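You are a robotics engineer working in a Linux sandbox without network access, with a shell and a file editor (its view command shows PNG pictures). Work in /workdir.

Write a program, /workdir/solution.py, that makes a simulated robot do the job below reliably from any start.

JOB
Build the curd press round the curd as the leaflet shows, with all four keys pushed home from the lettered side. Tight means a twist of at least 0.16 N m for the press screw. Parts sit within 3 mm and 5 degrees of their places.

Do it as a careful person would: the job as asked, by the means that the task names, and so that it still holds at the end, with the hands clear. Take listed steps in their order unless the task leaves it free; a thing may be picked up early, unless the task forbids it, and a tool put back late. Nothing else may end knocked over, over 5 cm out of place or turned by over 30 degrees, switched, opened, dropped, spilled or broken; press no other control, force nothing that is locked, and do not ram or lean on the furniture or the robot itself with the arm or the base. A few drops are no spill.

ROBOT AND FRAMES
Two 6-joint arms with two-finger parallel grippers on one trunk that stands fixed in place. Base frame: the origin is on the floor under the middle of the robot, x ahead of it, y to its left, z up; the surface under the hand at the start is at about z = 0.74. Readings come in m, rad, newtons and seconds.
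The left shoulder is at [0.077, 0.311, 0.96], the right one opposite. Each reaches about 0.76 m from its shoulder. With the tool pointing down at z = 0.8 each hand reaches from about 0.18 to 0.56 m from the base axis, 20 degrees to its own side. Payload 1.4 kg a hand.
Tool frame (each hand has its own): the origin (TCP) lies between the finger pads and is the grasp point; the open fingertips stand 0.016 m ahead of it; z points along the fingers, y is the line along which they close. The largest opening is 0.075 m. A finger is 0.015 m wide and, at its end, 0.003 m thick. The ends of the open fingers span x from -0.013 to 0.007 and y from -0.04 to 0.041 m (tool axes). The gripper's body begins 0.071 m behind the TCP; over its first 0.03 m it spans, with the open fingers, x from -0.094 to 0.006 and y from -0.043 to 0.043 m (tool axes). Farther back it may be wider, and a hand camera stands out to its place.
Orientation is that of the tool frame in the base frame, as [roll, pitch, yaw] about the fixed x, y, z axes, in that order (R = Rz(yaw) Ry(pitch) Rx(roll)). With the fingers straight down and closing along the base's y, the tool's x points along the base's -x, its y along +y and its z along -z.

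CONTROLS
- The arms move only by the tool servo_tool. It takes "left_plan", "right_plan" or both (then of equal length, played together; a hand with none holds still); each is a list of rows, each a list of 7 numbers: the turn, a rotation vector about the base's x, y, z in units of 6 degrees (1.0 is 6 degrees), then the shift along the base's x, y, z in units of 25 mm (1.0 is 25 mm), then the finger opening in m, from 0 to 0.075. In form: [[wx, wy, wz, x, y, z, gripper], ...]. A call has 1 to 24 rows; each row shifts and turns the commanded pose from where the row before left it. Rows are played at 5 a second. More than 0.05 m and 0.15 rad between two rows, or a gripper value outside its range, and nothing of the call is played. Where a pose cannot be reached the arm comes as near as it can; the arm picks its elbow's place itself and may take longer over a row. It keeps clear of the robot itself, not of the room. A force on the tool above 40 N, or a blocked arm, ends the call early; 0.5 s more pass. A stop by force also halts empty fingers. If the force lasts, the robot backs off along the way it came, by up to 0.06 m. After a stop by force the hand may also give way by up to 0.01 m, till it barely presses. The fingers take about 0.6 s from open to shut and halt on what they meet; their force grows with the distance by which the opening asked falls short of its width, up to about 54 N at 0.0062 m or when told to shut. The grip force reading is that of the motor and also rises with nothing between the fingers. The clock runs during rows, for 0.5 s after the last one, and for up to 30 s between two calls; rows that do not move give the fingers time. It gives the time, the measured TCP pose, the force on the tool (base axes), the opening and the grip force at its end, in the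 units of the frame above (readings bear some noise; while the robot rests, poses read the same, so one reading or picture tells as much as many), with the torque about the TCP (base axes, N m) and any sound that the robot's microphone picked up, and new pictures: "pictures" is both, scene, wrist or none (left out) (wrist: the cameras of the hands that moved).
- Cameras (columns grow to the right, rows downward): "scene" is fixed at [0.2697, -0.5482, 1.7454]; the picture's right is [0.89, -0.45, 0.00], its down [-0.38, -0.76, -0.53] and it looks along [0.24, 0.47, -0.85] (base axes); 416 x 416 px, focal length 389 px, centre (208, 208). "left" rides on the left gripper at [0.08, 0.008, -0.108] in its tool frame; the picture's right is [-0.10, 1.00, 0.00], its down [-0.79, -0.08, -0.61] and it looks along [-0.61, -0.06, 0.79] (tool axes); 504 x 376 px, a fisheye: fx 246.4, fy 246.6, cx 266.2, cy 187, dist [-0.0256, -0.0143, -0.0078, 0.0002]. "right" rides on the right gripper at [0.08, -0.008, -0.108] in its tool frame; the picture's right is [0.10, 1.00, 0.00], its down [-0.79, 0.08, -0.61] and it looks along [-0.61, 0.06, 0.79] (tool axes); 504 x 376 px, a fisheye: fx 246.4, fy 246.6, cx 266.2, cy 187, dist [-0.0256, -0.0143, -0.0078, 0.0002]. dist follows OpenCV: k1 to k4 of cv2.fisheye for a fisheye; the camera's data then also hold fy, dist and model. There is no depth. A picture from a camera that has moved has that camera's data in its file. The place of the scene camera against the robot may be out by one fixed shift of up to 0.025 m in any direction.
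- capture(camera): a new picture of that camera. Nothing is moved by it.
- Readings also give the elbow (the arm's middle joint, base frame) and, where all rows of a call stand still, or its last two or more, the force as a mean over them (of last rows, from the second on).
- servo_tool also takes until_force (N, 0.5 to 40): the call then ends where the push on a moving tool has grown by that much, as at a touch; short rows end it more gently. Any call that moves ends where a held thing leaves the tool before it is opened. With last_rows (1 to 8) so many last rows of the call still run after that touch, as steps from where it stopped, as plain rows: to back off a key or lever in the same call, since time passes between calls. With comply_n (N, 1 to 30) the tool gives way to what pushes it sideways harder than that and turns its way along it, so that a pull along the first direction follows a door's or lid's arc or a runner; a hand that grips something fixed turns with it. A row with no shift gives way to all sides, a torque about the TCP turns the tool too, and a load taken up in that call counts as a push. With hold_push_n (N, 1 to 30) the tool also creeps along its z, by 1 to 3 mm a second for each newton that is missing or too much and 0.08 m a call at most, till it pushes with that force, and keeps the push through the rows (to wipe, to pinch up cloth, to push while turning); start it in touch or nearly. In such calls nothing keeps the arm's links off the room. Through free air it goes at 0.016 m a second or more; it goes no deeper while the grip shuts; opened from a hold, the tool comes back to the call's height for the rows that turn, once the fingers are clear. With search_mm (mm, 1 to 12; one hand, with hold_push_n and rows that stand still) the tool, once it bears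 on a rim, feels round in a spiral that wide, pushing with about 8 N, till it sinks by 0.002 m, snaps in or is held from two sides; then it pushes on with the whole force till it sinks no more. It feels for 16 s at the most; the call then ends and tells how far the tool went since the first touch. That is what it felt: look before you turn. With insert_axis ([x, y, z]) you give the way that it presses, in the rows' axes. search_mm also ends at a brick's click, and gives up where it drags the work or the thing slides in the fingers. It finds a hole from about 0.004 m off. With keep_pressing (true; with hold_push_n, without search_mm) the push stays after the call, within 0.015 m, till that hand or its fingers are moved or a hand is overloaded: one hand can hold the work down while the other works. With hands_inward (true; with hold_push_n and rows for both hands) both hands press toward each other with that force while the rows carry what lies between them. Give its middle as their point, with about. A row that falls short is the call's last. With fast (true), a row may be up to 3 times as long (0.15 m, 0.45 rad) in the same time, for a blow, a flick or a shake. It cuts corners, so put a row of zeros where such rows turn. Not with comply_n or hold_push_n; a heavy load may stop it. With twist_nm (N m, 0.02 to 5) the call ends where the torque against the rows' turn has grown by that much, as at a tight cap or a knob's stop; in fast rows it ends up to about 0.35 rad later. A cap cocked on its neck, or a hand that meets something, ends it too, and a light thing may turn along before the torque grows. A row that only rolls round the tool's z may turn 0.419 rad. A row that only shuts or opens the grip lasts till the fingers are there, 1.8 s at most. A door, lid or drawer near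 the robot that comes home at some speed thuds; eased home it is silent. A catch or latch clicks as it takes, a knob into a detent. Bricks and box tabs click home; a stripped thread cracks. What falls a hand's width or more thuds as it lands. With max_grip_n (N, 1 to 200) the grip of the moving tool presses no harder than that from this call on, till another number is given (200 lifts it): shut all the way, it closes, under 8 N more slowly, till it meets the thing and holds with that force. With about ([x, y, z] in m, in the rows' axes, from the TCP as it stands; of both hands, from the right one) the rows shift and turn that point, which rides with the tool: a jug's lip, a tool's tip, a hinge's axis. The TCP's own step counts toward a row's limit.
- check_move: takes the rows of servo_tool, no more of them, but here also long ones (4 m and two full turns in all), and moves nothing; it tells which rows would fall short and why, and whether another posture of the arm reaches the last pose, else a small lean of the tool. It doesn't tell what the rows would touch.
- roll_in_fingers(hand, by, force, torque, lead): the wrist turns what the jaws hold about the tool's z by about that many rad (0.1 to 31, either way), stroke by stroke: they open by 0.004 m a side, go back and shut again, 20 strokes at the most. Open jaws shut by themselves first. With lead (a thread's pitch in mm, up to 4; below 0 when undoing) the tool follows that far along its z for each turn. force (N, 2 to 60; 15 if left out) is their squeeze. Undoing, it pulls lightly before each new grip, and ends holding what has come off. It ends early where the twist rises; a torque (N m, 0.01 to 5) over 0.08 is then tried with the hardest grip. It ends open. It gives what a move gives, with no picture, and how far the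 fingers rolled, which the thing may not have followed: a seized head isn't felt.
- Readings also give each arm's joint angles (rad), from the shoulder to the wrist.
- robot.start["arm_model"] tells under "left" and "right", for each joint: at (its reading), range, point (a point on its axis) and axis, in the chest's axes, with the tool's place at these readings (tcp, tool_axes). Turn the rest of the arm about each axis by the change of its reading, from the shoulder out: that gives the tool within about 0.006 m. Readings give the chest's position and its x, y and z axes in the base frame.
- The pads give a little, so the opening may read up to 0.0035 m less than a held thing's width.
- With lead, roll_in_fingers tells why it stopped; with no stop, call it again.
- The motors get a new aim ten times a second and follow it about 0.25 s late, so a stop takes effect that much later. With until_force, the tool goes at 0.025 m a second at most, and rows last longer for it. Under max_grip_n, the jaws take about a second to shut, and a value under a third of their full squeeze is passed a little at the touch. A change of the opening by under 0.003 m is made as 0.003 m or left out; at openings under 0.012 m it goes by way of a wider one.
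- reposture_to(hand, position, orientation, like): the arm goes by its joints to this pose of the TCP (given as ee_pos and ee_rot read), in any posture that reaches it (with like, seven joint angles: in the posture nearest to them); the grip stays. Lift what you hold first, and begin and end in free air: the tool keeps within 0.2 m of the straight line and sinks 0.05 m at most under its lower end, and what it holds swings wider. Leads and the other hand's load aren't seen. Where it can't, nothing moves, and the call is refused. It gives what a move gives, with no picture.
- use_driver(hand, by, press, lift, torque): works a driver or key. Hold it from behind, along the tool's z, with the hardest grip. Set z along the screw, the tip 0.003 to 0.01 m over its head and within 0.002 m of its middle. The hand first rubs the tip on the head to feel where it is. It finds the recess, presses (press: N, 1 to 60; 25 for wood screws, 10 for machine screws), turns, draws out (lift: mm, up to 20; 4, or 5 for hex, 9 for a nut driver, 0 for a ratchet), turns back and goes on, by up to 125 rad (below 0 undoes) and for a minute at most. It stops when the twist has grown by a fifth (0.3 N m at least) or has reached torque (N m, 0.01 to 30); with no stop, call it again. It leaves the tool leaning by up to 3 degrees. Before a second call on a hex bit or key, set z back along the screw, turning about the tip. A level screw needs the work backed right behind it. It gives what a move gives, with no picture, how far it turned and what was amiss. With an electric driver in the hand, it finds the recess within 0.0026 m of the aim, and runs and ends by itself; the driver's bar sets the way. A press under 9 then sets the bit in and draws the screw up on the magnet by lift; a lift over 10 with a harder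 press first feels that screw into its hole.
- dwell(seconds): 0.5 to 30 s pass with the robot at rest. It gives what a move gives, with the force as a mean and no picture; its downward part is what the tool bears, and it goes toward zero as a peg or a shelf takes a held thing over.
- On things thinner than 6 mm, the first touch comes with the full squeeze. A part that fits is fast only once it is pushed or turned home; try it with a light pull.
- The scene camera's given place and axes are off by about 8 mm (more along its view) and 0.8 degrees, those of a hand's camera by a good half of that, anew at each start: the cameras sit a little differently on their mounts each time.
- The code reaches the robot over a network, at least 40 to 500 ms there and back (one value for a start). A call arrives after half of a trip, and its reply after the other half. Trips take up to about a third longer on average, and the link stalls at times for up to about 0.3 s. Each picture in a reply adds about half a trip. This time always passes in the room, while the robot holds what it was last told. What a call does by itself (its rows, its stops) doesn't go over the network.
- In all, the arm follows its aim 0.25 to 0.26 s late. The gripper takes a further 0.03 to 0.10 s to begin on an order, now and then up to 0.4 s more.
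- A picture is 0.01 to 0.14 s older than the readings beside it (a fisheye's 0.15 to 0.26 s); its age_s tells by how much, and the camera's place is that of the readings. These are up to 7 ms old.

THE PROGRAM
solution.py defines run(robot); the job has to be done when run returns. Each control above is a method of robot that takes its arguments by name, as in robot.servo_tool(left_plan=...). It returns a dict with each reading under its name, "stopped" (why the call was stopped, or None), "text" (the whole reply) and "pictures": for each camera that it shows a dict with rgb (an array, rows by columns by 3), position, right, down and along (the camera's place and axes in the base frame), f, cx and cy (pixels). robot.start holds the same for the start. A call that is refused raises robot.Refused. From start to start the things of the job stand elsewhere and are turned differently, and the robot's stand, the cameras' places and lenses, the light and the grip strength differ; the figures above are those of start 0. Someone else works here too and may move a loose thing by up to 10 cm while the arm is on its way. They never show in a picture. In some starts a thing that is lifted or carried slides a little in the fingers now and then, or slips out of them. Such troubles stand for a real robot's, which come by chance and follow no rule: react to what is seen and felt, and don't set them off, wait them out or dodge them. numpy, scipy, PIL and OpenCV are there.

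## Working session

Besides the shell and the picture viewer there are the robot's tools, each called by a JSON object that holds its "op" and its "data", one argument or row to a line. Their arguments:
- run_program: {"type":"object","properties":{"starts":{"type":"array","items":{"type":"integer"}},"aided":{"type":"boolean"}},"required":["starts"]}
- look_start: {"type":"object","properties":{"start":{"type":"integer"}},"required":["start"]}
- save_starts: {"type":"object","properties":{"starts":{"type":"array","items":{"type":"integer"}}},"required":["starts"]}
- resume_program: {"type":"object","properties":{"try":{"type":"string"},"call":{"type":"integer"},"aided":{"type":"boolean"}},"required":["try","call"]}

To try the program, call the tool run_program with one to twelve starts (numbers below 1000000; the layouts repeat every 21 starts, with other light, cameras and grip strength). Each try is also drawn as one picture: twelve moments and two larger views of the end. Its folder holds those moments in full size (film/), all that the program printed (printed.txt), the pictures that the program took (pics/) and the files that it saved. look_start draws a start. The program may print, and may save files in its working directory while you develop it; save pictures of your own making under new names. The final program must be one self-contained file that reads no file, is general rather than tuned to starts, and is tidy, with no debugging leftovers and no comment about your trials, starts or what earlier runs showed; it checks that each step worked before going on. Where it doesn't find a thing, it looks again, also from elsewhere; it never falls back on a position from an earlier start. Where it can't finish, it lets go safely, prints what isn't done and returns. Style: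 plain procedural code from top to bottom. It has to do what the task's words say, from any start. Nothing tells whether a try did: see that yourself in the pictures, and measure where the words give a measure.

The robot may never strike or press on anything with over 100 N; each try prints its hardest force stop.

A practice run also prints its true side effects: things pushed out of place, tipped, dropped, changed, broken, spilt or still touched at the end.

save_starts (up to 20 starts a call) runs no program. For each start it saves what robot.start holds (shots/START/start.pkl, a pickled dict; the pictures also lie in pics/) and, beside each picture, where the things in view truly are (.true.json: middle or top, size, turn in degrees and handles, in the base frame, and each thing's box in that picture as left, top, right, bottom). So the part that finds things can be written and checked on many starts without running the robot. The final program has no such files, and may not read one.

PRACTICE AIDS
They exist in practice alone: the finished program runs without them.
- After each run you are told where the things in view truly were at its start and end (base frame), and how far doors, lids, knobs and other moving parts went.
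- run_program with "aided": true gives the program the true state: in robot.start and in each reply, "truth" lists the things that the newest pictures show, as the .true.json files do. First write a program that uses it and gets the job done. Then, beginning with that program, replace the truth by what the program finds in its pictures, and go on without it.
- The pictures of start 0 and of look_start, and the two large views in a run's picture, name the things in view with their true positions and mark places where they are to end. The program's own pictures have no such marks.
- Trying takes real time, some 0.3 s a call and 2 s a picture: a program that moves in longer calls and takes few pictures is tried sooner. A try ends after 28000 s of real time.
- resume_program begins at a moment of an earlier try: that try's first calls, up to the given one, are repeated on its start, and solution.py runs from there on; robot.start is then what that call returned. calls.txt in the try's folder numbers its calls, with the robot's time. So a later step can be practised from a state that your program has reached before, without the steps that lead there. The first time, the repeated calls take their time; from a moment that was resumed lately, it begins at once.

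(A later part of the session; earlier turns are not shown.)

```bash
cd /workdir && wc -l src/*.py && cat src/j_move.py
```

```text
   184 src/a_geom.py
   116 src/b_shapes.py
    64 src/c_parts.py
   230 src/d_vision.py
    25 src/e_hand.py
   220 src/f_state.py
   288 src/g_find.py
   143 src/h_room.py
   272 src/i_grasp.py
   279 src/j_move.py
   442 src/k_skills.py
   106 src/l_screw.py
   169 src/m_job.py
  2538 total


# ---------------------------------------------------------------- moving the soft arms

ROW_UNITS = np.repeat([6 * DEG, 25 * MM], 3)
WEIGHTS = {"base": 9.5, "plate": 0.3, "curd": 1.9, "side board": 0.9, "end board": 0.3, "follower": 0.4, "pad": 0.4,
           "upright": 0.7, "long key": 0.1, "beam": 1.4, "short key": 0.1, "screw": 0.8}


def give(arm, q, force, point):
    """How far the joints yield when the tool exerts a force at a point of its own frame."""
    axes, points, T = chain(arm.side, q)
    return (np.cross(axes, carry(T, point)[..., None, :] - points) * force[..., None, :]).sum(-1) / JOINT_STIFFNESS


def burden(arm, q):
    """How far the joints yield to the weight of what the hand holds."""
    if arm.held is None:
        return 0 * q
    return give(arm, q, WEIGHTS[arm.held.name] * Z, carry(arm.held.local, middle_of(arm.held.form)))


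def lose(thing, why):
    thing.lost = True
    raise Trouble(why)


def send(arm, commands, **options):
    """Have the robot play commanded postures, one a row, and see that the hand still has what it held."""
    T = chain(arm.side, np.vstack([arm.command, commands]))[2]
    steps = gap(T[:-1], T[1:])
    parts = np.maximum(norm(steps[:, :3]) / 0.149, norm(steps[:, 3:]) / 0.049).astype(int) + 1
    rows = [[*map(float, step / ROW_UNITS), float(arm.opening)] for step in np.repeat(steps / parts[:, None], parts, 0)]
    for first in range(0, len(rows), 24):
        try:
            reply = job.robot.servo_tool(**{arm.name + "_plan": rows[first:first + 24]}, **options)
        except job.robot.Refused as refusal:
            raise Trouble(f"a move of the {arm.name} arm was refused: {refusal}") from refusal
        ended = reply["stopped"] or "out of reach" in reply["text"]
        if ended:
            break
    arm.command = None if ended else commands[-1]
    take_readings(reply)
    thing = arm.held
    if thing is not None and arm.grip_width > 0 and (arm.width < 0.55 * arm.grip_width - 1 * MM or "left the tool" in (reply["stopped"] or "")):
        abandon(arm)
        raise Trouble(f"the {thing.name} slipped out of the fingers")
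    if reply["stopped"]:
        raise Trouble(f"the {arm.name} arm was stopped: {reply['stopped']}")
    if "meet the other arm" in reply["text"]:
        job.in_the_way, job.berth = other_arm(arm), job.berth + 15 * MM
        raise Trouble(f"the other arm is in the way of the {arm.name} one")


def drive(arm, postures, efforts, **options):
    """Command postures, the first being the present one, so that the joints get there with the efforts in spite of their sticking."""
    wanted, commands = postures + efforts, []
    arm.slack = np.clip((arm.command - wanted[0]) / JOINT_STICKING, -1, 1)
    for q, step in zip(wanted[1:], np.diff(wanted, axis=0)):
        arm.slack = np.clip(arm.slack + step / 0.0008, -1, 1)
        commands.append(q + arm.slack * JOINT_STICKING)
    send(arm, commands + commands[-1:], **options)


def follow(arm, path, pace=1.0):
    """Go through free air along postures, starting and stopping gently; a part of the miss at the end is put down to the command."""
    T = chain(arm.side, path)[2]
    steps = gap(T[:-1], T[1:])
    along = np.r_[0, np.cumsum(np.maximum(norm(steps[:, :3]) / 0.14, norm(steps[:, 3:]) / 0.042) / pace + 1e-9)]
    marks = np.linspace(0, along[-1], int(along[-1] / 20) + 2)
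    for start, end in zip(marks, marks[1:]):
        ramp = np.arange(1, int(end - start) + 4)
        speeds = np.minimum(np.minimum(ramp, ramp[::-1]), 3)
        ticks = start + (end - start) * np.cumsum(speeds) / speeds.sum()
        postures = np.vstack([arm.q, np.column_stack([np.interp(ticks, along, joint) for joint in path.T])])
        drive(arm, postures, burden(arm, postures))
        miss = norm(tool_at(arm, arm.q)[:3, 3] - tool_at(arm, postures[-1])[:3, 3])
        meant, reached, commanded = chain(arm.side, np.array([postures[-1], arm.q, arm.command]))[2]
        corrected = joints_for(arm.side, nudged(commanded, np.interp(miss / MM, (2, 6, 20), (0.25, 0.8, 0.3)) * gap(meant, reached)))
        arm.command = corrected if np.isfinite(corrected).all() else arm.q
        if miss > 20 * MM:
            raise Trouble(f"the {arm.name} arm is held up")


def reachable(arm, T):
    q = posture(arm, T)
    if leeway(q).min() < -0.02:
        raise Trouble(f"the {arm.name} arm cannot reach far enough")
    return q


def glide(arm, T, pace=0.35):
    """Take the tool straight to T."""
    reachable(arm, T)
    path = posture(arm, between(pose_of(arm), T, 12))
    follow(arm, path[np.isfinite(path).all(1)], pace)


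def land(arm, T):
    """glide, and again while the tool has come to rest too far off and is not blocked; how far off it is in the end."""
    miss = np.inf
    for _ in range(4):
        glide(arm, T)
        miss, before = norm((pose_of(arm) - T)[:3, 3]), miss
        if miss < 1.8 * MM or (miss > 0.8 * before and before > 4 * MM):
            break
    return miss


def set_fingers(arm, opening, **options):
    arm.opening = opening
    send(arm, [arm.command], **options)


def rest_pose(arm):
    return frame([0.29, 0.45 * arm.side, 1.0], aim(20 * arm.side, 5))


def go_along(arm, path, opening):
    if path is None:
        raise Trouble(f"the {arm.name} arm finds no free way")
    arm.opening = opening
    follow(arm, path, 1.0 if arm.held is None else 0.75)


def park(arm):
    """Send an arm to its rest; if the other one bars the way, that goes to its own rest first."""
    def way_home(arm):
        return route(arm, reachable(arm, rest_pose(arm)), arm.width)

    other, path = other_arm(arm), way_home(arm)
    if path is None:
        go_along(other, way_home(other), other.opening)
        path = way_home(arm)
    go_along(arm, path, arm.opening)


def make_way(arm, postures):
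    """Send the other arm to its rest if it is near where this one is going."""
    other = other_arm(arm)
    if arm_gap(arm, postures, arm_solids(other, other.q, other.width)).min() < 5 * MM:
        park(other)


def travel(arm, T, opening=None):
    """Take the tool to T round all that is in the way."""
    goal, opening = reachable(arm, T), arm.opening if opening is None else opening
    make_way(arm, goal[None])
    path = route(arm, goal, max(opening, arm.width))
    if path is None:
        park(other_arm(arm))
        path = route(arm, goal, max(opening, arm.width))
    if path is None:
        park(arm)
        path = route(arm, goal, max(opening, arm.width))
    go_along(arm, path, opening)


# ---------------------------------------------------------------- looking

def vantages():
    """Camera poses all round the origin that have it in a part of the picture which the fingers leave free."""
    bearing, height, distance, roll, aside = np.array(list(itertools.product(
        range(0, 360, 20), (22, 35, 48, 62, 78), (0.17, 0.22, 0.29), range(-90, 91, 30), (-30, 0, 30)))).T
    sight = rz(bearing * DEG) @ ry(-(90 + height) * DEG) @ rz(-90 * DEG)
    return frame(-sight[:, :, 2] * distance[:, None], sight @ rz(roll * DEG) @ rx(-18 * DEG) @ ry(aside * DEG))


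VANTAGES = vantages()


def best_view(arm, points, slant, screens=(), nearest=0.0):
    """The cost and the tool pose of the best look at points; slant gives the cost of each direction to look from."""
    cameras = shifted(VANTAGES, points.mean(0))
    tools = cameras @ inv(arm.camera.local)
    q, solids = posture(arm, tools), obstacles()
    live = (leeway(q) > 0.08) & (norm(VANTAGES[:, :3, 3]) > nearest)
    offsets = VANTAGES[live, :3, 3]
    cost = norm(offsets) / 0.15 + slant(unit(offsets)) + 0.12 * norm(q[live] - arm.q) + 2 * np.maximum(0.25 - leeway(q[live]), 0)
    eyes, which = np.unique(cameras[live, :3, 3].round(5), axis=0, return_inverse=True)
    starts, ends, hidden = np.repeat(eyes, len(points), 0), np.tile(points, (len(eyes), 1)), False
    for form, T in solids + list(screens):
        hidden = hidden | hidden_by(form.boxes, carry(inv(T), starts), carry(inv(T), ends), -1 * MM)
    cost += 4 * np.reshape(hidden, (len(eyes), len(points))).mean(1)[which.ravel()]
    order = np.argsort(cost)
    for some in np.split(order, range(60, len(order), 60)):
        free = (arm_room(arm, q[live][some], WIDE, solids) > 19 * MM) & (arm_gap(arm, q[live][some], screens) > -5 * MM)
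        if free.any():
            return cost[some[free.argmax()]], tools[live][some[free.argmax()]]
    return np.inf, None


def watch(arm, points, slant, screens):
    """Take an arm's camera to the best look at points that it can get to while the other arm stays where it is."""
    _, T = best_view(arm, points, slant, screens)
    path = None if T is None else route(arm, posture(arm, T), WIDE)
    try:
        go_along(arm, path, WIDE)
    except Trouble:
        job.in_the_way = None


def look(arm, *things):
    """Take a picture and learn from it where the things are; which of them it showed."""
    age_wobble(other_arm(arm))
    take_view(arm, job.robot.capture(camera=arm.name)["pictures"][arm.name])
    get_bearings(arm.view)
    return [thing for thing in things if is_known(thing) and track(arm.view, thing)]


def slide_of(thing, turns, shifts):
    """The covariance of a held thing's turning about the finger pads and sliding between them."""
    M = lever(thing.local[:3, 3] - PAD_POINT * Z)
    return M @ spread(turns, shifts) @ M.T


def buried(thing, T):
    """Whether a part at T would reach farther into the press than it does in its seat."""
    if thing.seat is None or thing.seat.on is None:
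        return False
    press = [(part.form, pose_of(part)) for part in (job.base, *job.built)]
    there, seated = clearance(carry(np.array([T, seat_pose(thing.seat)]), thing.form.points), 0, press)
    return there < min(seated, 0) - 2 * MM


def track(view, thing):
    """observe, allowing for the thing having slid in the fingers or been nudged if the picture fits that clearly better."""
    found = sighting(view, thing)
    if (found.score < 0.8 or found.strain > 20) and found.length > 30 and thing not in (*job.trays, *job.built):
        kept = job.covariance.copy()
        if thing.parent in job.arms:
            loosen(thing, slide_of(thing, [1, 7, 1], [5, 0.7, 5]))
        else:
            loosen(thing, spread(4, 4) if thing.seat and thing.seat.on else spread([3, 3, 5], [6, 6, 2.5]))
        other = sighting(view, thing)
        sound = not buried(thing, other.pose) and (thing is not job.base or (other.score > 0.65 and other.length > 400))
        margin = 0.25 if thing.parent in job.trays else 0.1
        if other.score - 0.004 * other.strain > found.score - 0.004 * found.strain + margin and credible(other) and sound:
            found = other
        else:
            job.covariance = kept
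    if credible(found):
        learn(*found.lesson)
    return credible(found)


def lookouts(arm, scatter):
    """Four tool poses from which an arm's camera overlooks its side of the table; with scatter, new ones each time."""
    poses = []
    for usual in ((0.42, 0.15, 1.0, -40, 20), (0.36, 0.33, 0.99, 0, 5), (0.48, 0.35, 0.98, 5, 25), (0.31, 0.33, 0.97, 0, 0)):
        x, y, z, yaw, lean = (usual + scatter * job.chance.uniform(-1, 1, (20, 5)) * (0.03, 0.05, 0.01, 15, 6)).T
        T = frame(np.column_stack([x, y * arm.side, z]), aim(yaw * arm.side, lean))
        poses.append(T[np.minimum(leeway(posture(arm, T)), 0.1).argmax()])
    return poses


def view_from(arm, T):
    travel(arm, T, WIDE if arm.held is None else None)
    look(arm, *(thing for thing in (*job.trays, job.base) if not thing.lost))
    return keep_view(arm)


def seek(thing):
    """Search for a thing: from above where it last was, from above that side of the table, and then from above the other."""
    last = frame([0.42, 0.33 * thing.side, TRAY]) if thing.local is None else pose_of(thing)
    for arm in sorted(job.arms, key=lambda arm: (arm.held is not None, -arm.side * last[1, 3])):
        views, poses = [], sorted(lookouts(arm, 1), key=lambda T: norm(T[:2, 3] - last[:2, 3]))
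        if arm.held is None and arm.side * last[1, 3] > -0.1:
            toward = 3 * Z + job.chance.normal(0, 0.4, 3)
            _, close = best_view(arm, carry(last, thinned(thing.form.points, 24)), lambda ways: -ways @ toward, nearest=0.2)
            poses = poses if close is None else [close] + poses
        for T in poses:
            views.append(view_from(arm, T))
            if len(views) >= len(thing.kind.rests) and find(thing, views, side_region(arm, inner=-0.15), 0.37 if T is poses[-1] else 0.55):
                thing.confirmed = norm(carry(pose_of(thing), middle_of(thing.form)) - carry(last, middle_of(thing.form))) < 12 * MM
                if thing is job.base and thing.local[:3, 0] @ last[:3, 0] < 0:
                    thing.local = thing.local @ frame(R=rz(np.pi))
                return True
    raise Trouble(f"the {thing.name} is nowhere to be seen")
```

```bash
cd /workdir && cat src/k_skills.py
```

```text
# ---------------------------------------------------------------- taking and putting

TRIES = 12
ENTRIES = 5
GRIP_FORCES = {"curd": 3.5}
LIGHT_GRIP = 8
FULL_GRIP = 200
SQUASHES = {"curd": 10 * MM}


def way_out(arm, T, width, thing):
    marks = rate_visit(arm, T[None], np.array([width]), obstacles(thing), np.zeros(1))[:, 0]
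    return ways_out(T)[marks.argmax()]


def withdraw(arm, thing, grasp, T, why):
    """Give up taking a thing, and go back to T; the thing has to be searched for."""
    thing.lost = True
    thing.misses.append(pose_of(thing) @ grasp.tool[0])
    glide(arm, T)
    raise Trouble(why)


def take(arm, thing, grasp):
    """Close the hand on a thing, looking at it twice on the way; only lightly if it is askew in a rack, where it cannot right itself."""
    tool, width, span = grasp.tool[0], grasp.width[0], grasp.span[0]
    planned = pose_of(thing) @ tool
    way = way_out(arm, planned, span, thing)
    make_way(arm, reachable(arm, planned)[None])
    start = shifted(planned, 45 * MM * way)
    travel(arm, start, opening_for(span))
    trusted, thing.confirmed = thing.confirmed or thing.parent in (job.base, *job.built), False
    if thing.seat is None:
        loosen(thing, spread([0.3, 0.3, 1], [1, 1, 0.3]))
    for back in (18 * MM, 0):
        if not look(arm, thing) and not trusted:
            withdraw(arm, thing, grasp, start, f"the {thing.name} is not where it was")
        if norm(gap(planned, pose_of(thing) @ tool) * [0.05, 0.05, 0.05, 1, 1, 1]) > 12 * MM:
            raise Trouble(f"the {thing.name} lies otherwise than was thought")
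        if back:
            glide(arm, shifted(pose_of(thing) @ tool, back * way))
    if land(arm, pose_of(thing) @ tool) > 4 * MM:
        withdraw(arm, thing, grasp, start, f"the fingers do not get round the {thing.name}")
    askew = (span - width) * (thing.parent in job.trays)
    set_fingers(arm, 0, max_grip_n=LIGHT_GRIP if askew else GRIP_FORCES.get(thing.name, FULL_GRIP))
    if not -SQUASHES.get(thing.name, 4.5 * MM) < arm.width - width < askew + 2.5 * MM:
        set_fingers(arm, opening_for(span))
        withdraw(arm, thing, grasp, start, f"the fingers missed the {thing.name}")
    error = gap(np.eye(4), inv(pose_of(arm)) @ pose_of(thing) @ tool)
    attach(thing, arm, nudged(np.eye(4), error * [0, 1, 0, 1, 0, 1]) @ inv(grasp.gripped[0]), np.zeros((6, 6)))
    loosen(thing, slide_of(thing, [0.7, 2, 0.7], [1.5, 0.4, 1.5]))
    if thing.name == "follower":
        loosen(thing, spread([0, 0, 3], 0, thing.local))
    arm.held, arm.grip_width = thing, width


def lift(arm):
    """Draw the held thing out of its seat or up from where it lies, and grip it firmly unless it is soft."""
    thing = arm.held
    seat, thing.seat = thing.seat, None
    out = -seat_way(seat) * max(seat.depth - misfit(thing, seat)[0] + 10 * MM, 25 * MM) if seat else 25 * MM * Z
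    if seat and seat.on:
        bear(arm, seat.foot, (pose_of(thing), 0, 3))
    land(arm, shifted(pose_of(arm), out))
    if thing.name not in GRIP_FORCES:
        set_fingers(arm, 0, max_grip_n=FULL_GRIP)
    inspect(arm, thing, None)


def look_with_both(arm, *things):
    return look(arm, job.base, *job.built, *things) + look(other_arm(arm), job.base, *job.built, *things)


def inspect(arm, thing, seat):
    """Look at a part, and with both cameras if it has to fit a seat on another; whether it showed.

    The squeezed curd has no true outline, so it is not looked for while it is held.
    """
    if arm.held is thing:
        loosen(thing, slide_of(thing, [0.03, 0.4, 0.03], [0.3, 0.02, 0.3]))
    sought = [] if arm.held is thing and thing.name in SQUASHES else [thing]
    if seat is None or seat.on is None:
        return bool(sought and look(arm, thing))
    seen = look_with_both(arm, *sought)
    if job.base not in seen:
        lose(job.base, "the base is not where it was")
    return thing in seen


def station_watcher(arm, seat, anew=False):
    """Bring the other hand's camera to where it sees the held part go in, from a different side, and if anew from another than so far."""
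    thing, watcher = arm.held, other_arm(arm)
    inward = (thing.form.points - seat.foot) @ (seat.local[:3, :3].T @ seat.way)
    span = (10 if seat.way[2] else 25) * MM
    off = np.abs(inward - min(0, misfit(thing, seat)[0] - seat.depth) + span)
    rim = thing.form.points[off <= max(span, off.min()) + 1 * MM]
    points = carry(pose_of(thing), thinned(rim, 24))
    own, last = (unit(pose_of(hand.camera)[:3, 3] - points.mean(0)) for hand in (arm, watcher))
    closing = pose_of(arm)[:3, 1]
    home = seat_pose(seat) @ inv(thing.local)
    postures = [arm.q, posture(arm, home), posture(arm, shifted(home, 45 * MM * way_out(arm, home, arm.width, thing)))]
    screens = [part for q in postures if np.isfinite(q).all() for part in arm_solids(arm, q, opening_for(arm.width))]
    watch(watcher, points, lambda ways: (ways @ own) ** 2 + 2 * (1 - np.abs(ways @ closing)) + np.abs(ways[:, 2] - 0.55)
          + anew * np.maximum(ways @ last, 0) ** 8, screens)


def side_view(viewer, thing, seat):
    """The points of a part that stand out of its seat, and the cost of looking at them along its way in or from the side as so far."""
    way, inward = seat_way(seat), thing.form.points @ (seat.local[:3, :3].T @ seat.way)
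    points = carry(seat_pose(seat), thinned(thing.form.points[inward < inward.min() + 20 * MM], 24))
    last = unit(pose_of(viewer.camera)[:3, 3] - points.mean(0))
    return points, lambda ways: 1.5 * (ways @ way) ** 2 + np.maximum(ways @ last, 0) ** 8


def examine(arm, thing, seat):
    """Look at a part in its seat anew with both hands; if it does not sit there, it has to be taken again."""
    for viewer, other in itertools.permutations((arm, other_arm(arm))):
        watch(viewer, *side_view(viewer, thing, seat), arm_solids(other, other.q, other.width))
    look_with_both(arm, thing)
    if not sits(thing, seat):
        thing.seat = moved_seat(seat, np.zeros(3))
        raise Trouble(f"the {thing.name} has not stayed in its place")


def bear(arm, point, *stages):
    """Move the held part through stages, each a pose for it, a force that it exerts at a point and a number of rows."""
    point = carry(arm.held.local, point)
    postures, efforts = [arm.q], [arm.command - arm.slack * JOINT_STICKING - arm.q]
    for T, force, rows in stages:
        q = reachable(arm, T @ inv(arm.held.local))
        postures.extend(np.linspace(postures[-1], q, rows + 1)[1:])
        efforts.extend(np.linspace(efforts[-1], give(arm, q, force * np.ones(3), point) + burden(arm, q), rows + 1)[1:])
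    drive(arm, np.array(postures), np.array(efforts))


def line_up(arm, seat, anew):
    """Hold the part just before the mouth of its seat; if anew, have it watched from elsewhere."""
    thing = arm.held
    if anew and seat.on is not None:
        station_watcher(arm, seat, anew)
    for _ in range(3):
        glide(arm, entry_pose(seat, -5 * MM, 1, 1) @ inv(thing.local))
        if seat.on is None:
            return
        inspect(arm, thing, seat)
        if norm(carry(pose_of(thing), seat.toe) - carry(entry_pose(seat, -5 * MM, 1, 1), seat.toe)) < 3.5 * MM:
            return


def set_toe(arm, seat):
    """Set the part's toe into the mouth of its seat."""
    T = entry_pose(seat, min(seat.depth, 4 * MM), 1, 1)
    bear(arm, seat.toe, (T, 0, 5), (T, 0.8 * bool(seat.shoves) * seat_way(seat), 3))


def toe_offset(thing, seat):
    """Where a part's toe is, from its place in the seat, along the axes of what has the seat."""
    return (carry(pose_of(thing), seat.toe) - carry(seat_pose(seat), seat.toe)) @ pose_of(seat.on)[:3, :3]


def enter(arm, seat):
    """Shove the part's toe into the corner of its seat and right it there; whether it stayed in."""
    thing, way, aside = arm.held, seat_way(seat), np.abs(np.sign(seat.aside))
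    set_toe(arm, seat)
    for shove in seat.shoves:
        slanted, aside = aside, aside * (shove == 0)
        force, deep = pose_of(seat.on)[:3, :3] @ shove, sunk(thing, seat, seat.toe)
        bear(arm, seat.toe, (entry_pose(seat, deep, aside, slanted), 2 * way + force, 7),
             (entry_pose(seat, min(seat.depth, deep + 4 * MM), aside, slanted), way + 0.45 * force, 4))
        deep = sunk(thing, seat, seat.toe)
        if deep < (2.5 if aside.any() else 0.8) * MM or toe_offset(thing, seat) @ unit(shove) > 7.5 * MM:
            return False
        if not aside.any():
            deep, down = (min(seat.depth, deep), 0) if seat.drop else (deep, way)
            bear(arm, seat.foot, (entry_pose(seat, deep), 2.5 * down + 0.8 * force, 7), (entry_pose(seat, min(seat.depth, deep + 4 * MM)), 1.5 * down, 5))
    return True


def enter_grooves(arm, seat):
    """Get an end board's toe into one groove, and then swing its heel into the other; whether both stayed in.

    The side boards lean away at a touch, so the board is shoved only along them and is steered across them.
    """
    def stage(deep, across, slanted, swing, down, along, rows):
        T = entry_pose(moved_seat(seat, across * MM * Y), deep * MM, 0, np.array([*slanted, 0]))
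        return pivot(carry(T, seat.toe), swing * np.sign(seat.aside[0]) * DEG * Z) @ T, along * shove - down * Z, rows

    board, shove = arm.held, pose_of(seat.on)[:3, :3] @ seat.shoves[0]
    set_toe(arm, seat)
    bear(arm, seat.toe, stage(sunk(board, seat, seat.toe) / MM, 0, (1, 1), 1.2, 1.6, 1, 7), stage(7, 0, (1, 1), 1.2, 1, 0.45, 4))
    if sunk(board, seat, seat.toe) < 1.5 * MM or toe_offset(board, seat) @ unit(seat.shoves[0]) > 7.5 * MM:
        return False
    bear(arm, seat.toe, stage(6, 2, (1, 1), 1.2, 0.3, 0.15, 5))
    across = 2 + 0.6 * np.clip(2 - toe_offset(board, seat)[1] / MM, -2.5, 2.5)
    bear(arm, seat.foot, stage(6, across, (1, 0.25), 1.2, 0.5, 0.1, 6), stage(6, across, (1, 0.25), -0.6, 0.8, 0.45, 6))
    bear(arm, seat.foot, stage(7, across, (0, 0), 0, 1.2, 0.45, 6), stage(13, 0.5, (0, 0), 0, 0.3, 0, 4))
    if sunk(board, seat, seat.foot) < 5 * MM:
        return False
    bear(arm, seat.foot, *(stage(15, -0.5, (0, 0), swing, 0, 0, 4) for swing in (1.5, -1.5, 0)))
    return True


def push(arm, seat):
    """Push the held part along its seat till it is home, wriggling it where it sticks; how deep it has got."""
    thing, way, stalls = arm.held, seat_way(seat), 0
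    deep = sunk(thing, seat, seat.foot)
    while deep < seat.depth - 2 * MM and stalls < (3 if deep > 3 * MM else 2):
        ahead = entry_pose(seat, min(seat.depth, deep + (12 if deep > 8 * MM else 7) * MM))
        turns = [pose_of(seat.on)[:3, :3] @ np.roll(seat.way, k) * s * 1.5 * DEG for k in range(3) for s in BOTH if stalls]
        wriggles = [(pivot(carry(ahead, seat.foot), vector) @ ahead, 1.5 * stalls * way, 3) for vector in turns]
        bear(arm, seat.foot, *wriggles, (ahead, 1.5 * stalls * way, 4))
        deep, before = sunk(thing, seat, seat.foot), deep
        stalls = stalls + 1 if deep < before + 3 * MM else 0
    return deep


def rest_in(arm, seat, deep):
    """Press the held part lightly down and let the seat take its weight, unless it is to drop in."""
    weight, down = np.outer([-WEIGHTS[arm.held.name], seat.way[2]], Z) * (seat.drop == 0)
    bear(arm, seat.foot, (entry_pose(seat, min(seat.depth, deep + 2 * MM)), weight + 1.5 * down, 4),
         (entry_pose(seat, min(seat.depth, deep + 1 * MM)), weight + 0.7 * down, 2))


def is_in(thing, seat):
    """Whether a part is so far in its seat that it stays there when it is let go."""
    short, beside, angle = misfit(thing, seat)
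    deep = min(seat.depth - short, 16 * MM)
    enough = short < 5 * MM if thing.form is END_BOARD else deep >= min(0.55 * seat.depth, 16 * MM)
    return enough and beside < 2.5 * MM + 0.3 * deep and angle < 8 * DEG


def agreement(thing, T):
    """How well the newest pictures of both hands show a part at T."""
    fits = []
    for arm in job.arms:
        arm.view.pose = pose_of(arm.camera)
        fits.append(fit(arm.view, thing.form, T, firmness(0.7, 0.5), in_the_way(thing, arm.view), (1.5, 1.0, 0.7)))
    return sum(found.score * found.length for found in fits) / (sum(found.length for found in fits) + 20)


def sits(thing, seat):
    """Whether a part that was let go sits in its seat, as far as the pictures tell."""
    short, beside, angle = misfit(thing, seat)
    if seat.on is None:
        return thing is not job.base or (beside < 15 * MM and angle < 7 * DEG)
    if seat.rest or thing.form is SCREW:
        return is_in(thing, seat)
    if seat.depth - sunk(thing, seat, seat.sole).min() > 1.9 * MM or beside > (2 if thing.name in SQUASHES else 2.7) * MM or angle > 3 * DEG:
        margin = np.interp(abs(short) + beside, [5 * MM, 15 * MM], [-0.02, 0.08])
        if agreement(thing, seat_pose(seat)) < max(0.45, agreement(thing, pose_of(thing)) + margin):
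            return False
    attach(thing, seat.on, seat.local, spread(1, 1.2 if thing.name in SQUASHES else 0.5))
    for arm in job.arms:
        observe(arm.view, thing)
    return True


def leave(arm, seat):
    """Count the held part as lying in its seat, or else on what is under it."""
    thing, arm.held = arm.held, None
    if seat is None or seat.on is None:
        lay(thing, pose_of(thing), 1.5, 1.5)
    else:
        fall = np.clip(misfit(thing, seat)[0], 0, seat.drop) * seat.way
        attach(thing, seat.on, shifted(inv(pose_of(seat.on)) @ pose_of(thing), fall), spread(1.2, 1 + np.abs(seat.way)))


def release(arm, seat):
    """Open the hand and draw it back."""
    way = way_out(arm, pose_of(arm), arm.grip_width, arm.held)
    leave(arm, seat)
    set_fingers(arm, opening_for(arm.grip_width))
    glide(arm, shifted(pose_of(arm), 45 * MM * way))


def abandon(arm):
    """Draw the hand back from a thing that has slipped out; it is lost unless it was in the mouth of its seat."""
    thing, seat = arm.held, arm.held.seat
    if not (seat and seat.on and sunk(thing, seat, seat.toe) > 0 and misfit(thing, seat)[1] < 6 * MM):
        thing.seat, thing.lost = None, True
    release(arm, thing.seat)


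def holds(arm, seat, attempt):
    """Whether the held part may be let go; the curd, which nothing guides, has to have come down near enough to its place."""
    thing = arm.held
    if seat.on is None:
        return thing is job.base or thing.name in SQUASHES or misfit(thing, seat)[0] < 6 * MM
    if thing.name in SQUASHES:
        return misfit(thing, seat)[1] < (1.3 + 0.6 * attempt) * MM
    shake(thing, seat)
    inspect(arm, thing, seat)
    return is_in(thing, seat)


def insert(arm, seat):
    """Work the held part into a seat; after a miss it is drawn back and aimed a little differently."""
    thing = arm.held
    for attempt in range(ENTRIES):
        across = np.roll(seat.way, 1) * np.cos(2.4 * attempt) + np.roll(seat.way, 2) * np.sin(2.4 * attempt)
        aimed = moved_seat(seat, across * max(0, attempt - 1) * 0.7 * MM)
        inside_already = attempt == 0 and engaged(thing, seat)
        if not inside_already:
            line_up(arm, aimed, attempt == 2)
        if inside_already or (enter_grooves if thing.form is END_BOARD and seat.on else enter)(arm, aimed):
            rest_in(arm, aimed, push(arm, aimed))
            if holds(arm, seat, attempt):
                return
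        out = max(0, sunk(thing, seat, seat.sole).max()) + 5 * MM
        bear(arm, seat.foot, (pose_of(thing), 0, 3), (shifted(pose_of(thing), -out * seat_way(seat)), 0, 4 + int(out / (5 * MM))))
        if seat.on is None:
            raise Trouble(f"something lies where the {thing.name} was to be put down")
        shake(thing, seat)
    thing.awkward = True
    lose(job.base, f"the {thing.name} did not go in")


def shake(thing, seat):
    """Allow for what pushing may have moved: the press, the part that has the seat, and a part in the fingers."""
    loosen(job.base, spread([0, 0, 0.1], [0.3, 0.3, 0]) if seat.way[2] else spread([0, 0, 0.5], [1, 1, 0]))
    if seat.on is not job.base:
        loosen(seat.on, spread(0.4, 0.4))
    if thing.parent in job.arms:
        loosen(thing, slide_of(thing, [0.3, 1.5, 0.3], [0.7, 0.1, 0.7]))


def put(arm, seat):
    """Bring the held part into a seat, let go of it and see that it sits there."""
    thing = arm.held
    if not engaged(thing, seat):
        if thing.seat and engaged(thing, thing.seat):
            lift(arm)
        make_way(arm, reachable(arm, seat_pose(seat) @ inv(thing.local))[None])
        travel(arm, entry_pose(seat, -15 * MM, 1, 1) @ inv(thing.local))
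    thing.seat = seat
    if seat.on is not None:
        station_watcher(arm, seat)
    inspect(arm, thing, seat)
    insert(arm, moved_seat(seat, -seat.drop * seat.way))
    release(arm, seat)
    if not inspect(arm, thing, seat) and seat.on is None:
        lose(thing, f"the {thing.name} is not where it was put")
    if not sits(thing, seat):
        examine(arm, thing, seat)


def poke(key):
    """Push a key that is part of the way in right home with shut fingertips, harder each time that it is seen to be short."""
    seat = moved_seat(key.seat, key.seat.way * key.seat.rest)
    arm, T = plan_poke(key, seat)
    hold = inv(T) @ seat_pose(seat)
    make_way(arm, reachable(arm, T)[None])
    travel(arm, shifted(T, -seat_way(seat) * (misfit(key, seat)[0] + 15 * MM)), 0)
    inspect(arm, key, seat)
    for force in (3, 4.5, 6):
        attach(key, arm, hold, np.zeros((6, 6)))
        arm.held, arm.grip_width = key, 0
        try:
            bear(arm, seat.foot, (entry_pose(seat, min(seat.depth, push(arm, seat))), force * seat_way(seat), 6))
        finally:
            leave(arm, seat)
        felt = misfit(key, seat)[0]
        key.local = shifted(seat.local, -seat.way * max(0, felt))
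        glide(arm, entry_pose(seat, seat.depth - felt - 15 * MM) @ inv(hold))
        shake(key, seat)
        if not inspect(arm, key, seat) and felt < -9 * MM:
            lose(key, f"the {key.name} is not in its hole")
        if misfit(key, seat)[0] < 1.2 * MM:
            break
    if not sits(key, seat):
        raise Trouble(f"the {key.name} has not gone home")


def advance(thing, seats):
    """Take a part one move on toward one of its seats; whether it is home."""
    for part in (job.base, thing):
        if part.lost:
            seek(part)
    if thing.seat in seats and thing.parent not in job.arms:
        if thing.seat.rest:
            poke(thing)
        else:
            examine(job.arms[1], thing, thing.seat)
        return True
    plan = plan_move(thing, seats)
    if plan.arm.held is None:
        take(plan.arm, thing, plan.grasp)
        if not engaged(thing, plan.seat):
            lift(plan.arm)
            plan = plan_move(thing, seats)
    thing.detours += plan.seat not in seats
    put(plan.arm, plan.seat)
    return plan.seat in seats and not plan.seat.rest


def persist(failure, step, *arguments):
    """Repeat a step till it tells that it is done."""
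    job.berth = BERTH
    for _ in range(TRIES):
        try:
            arm, job.in_the_way = job.in_the_way, None
            if arm is not None:
                park(arm)
            if step(*arguments):
                return
        except (Trouble, np.linalg.LinAlgError) as trouble:
            print(f"Trying again: {trouble}")
    raise Trouble(failure)


def install(thing, seats):
    """Get a part into one of its seats, whatever it takes: searching, taking it anew, trying again."""
    persist(f"the {thing.name} could not be put in its place", advance, thing, seats)
    thing.seats = seats
    if thing is not job.base:
        job.built.append(thing)


def seen_home(key):
    """Whether a look with the right hand, from one of up to three sides, shows that a key is home."""
    arm, seat = job.arms[1], moved_seat(key.seat, key.seat.way * key.seat.rest)
    for _ in range(3):
        _, T = best_view(arm, *side_view(arm, key, seat))
        try:
            travel(arm, pose_of(arm) if T is None else T, WIDE)
        except Trouble:
            continue
        if key in look(arm, job.base, *job.built, key):
            return misfit(key, seat)[0] < 1.2 * MM
    return False


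def recheck(key):
    """See that a key has stayed home; else push it home again, or fetch it back."""
    job.built.remove(key)
    loosen(key, spread(0.3, [0.2, 5, 0.2], key.local))
    if seen_home(key):
        job.built.append(key)
    else:
        install(key, key.seats)
```

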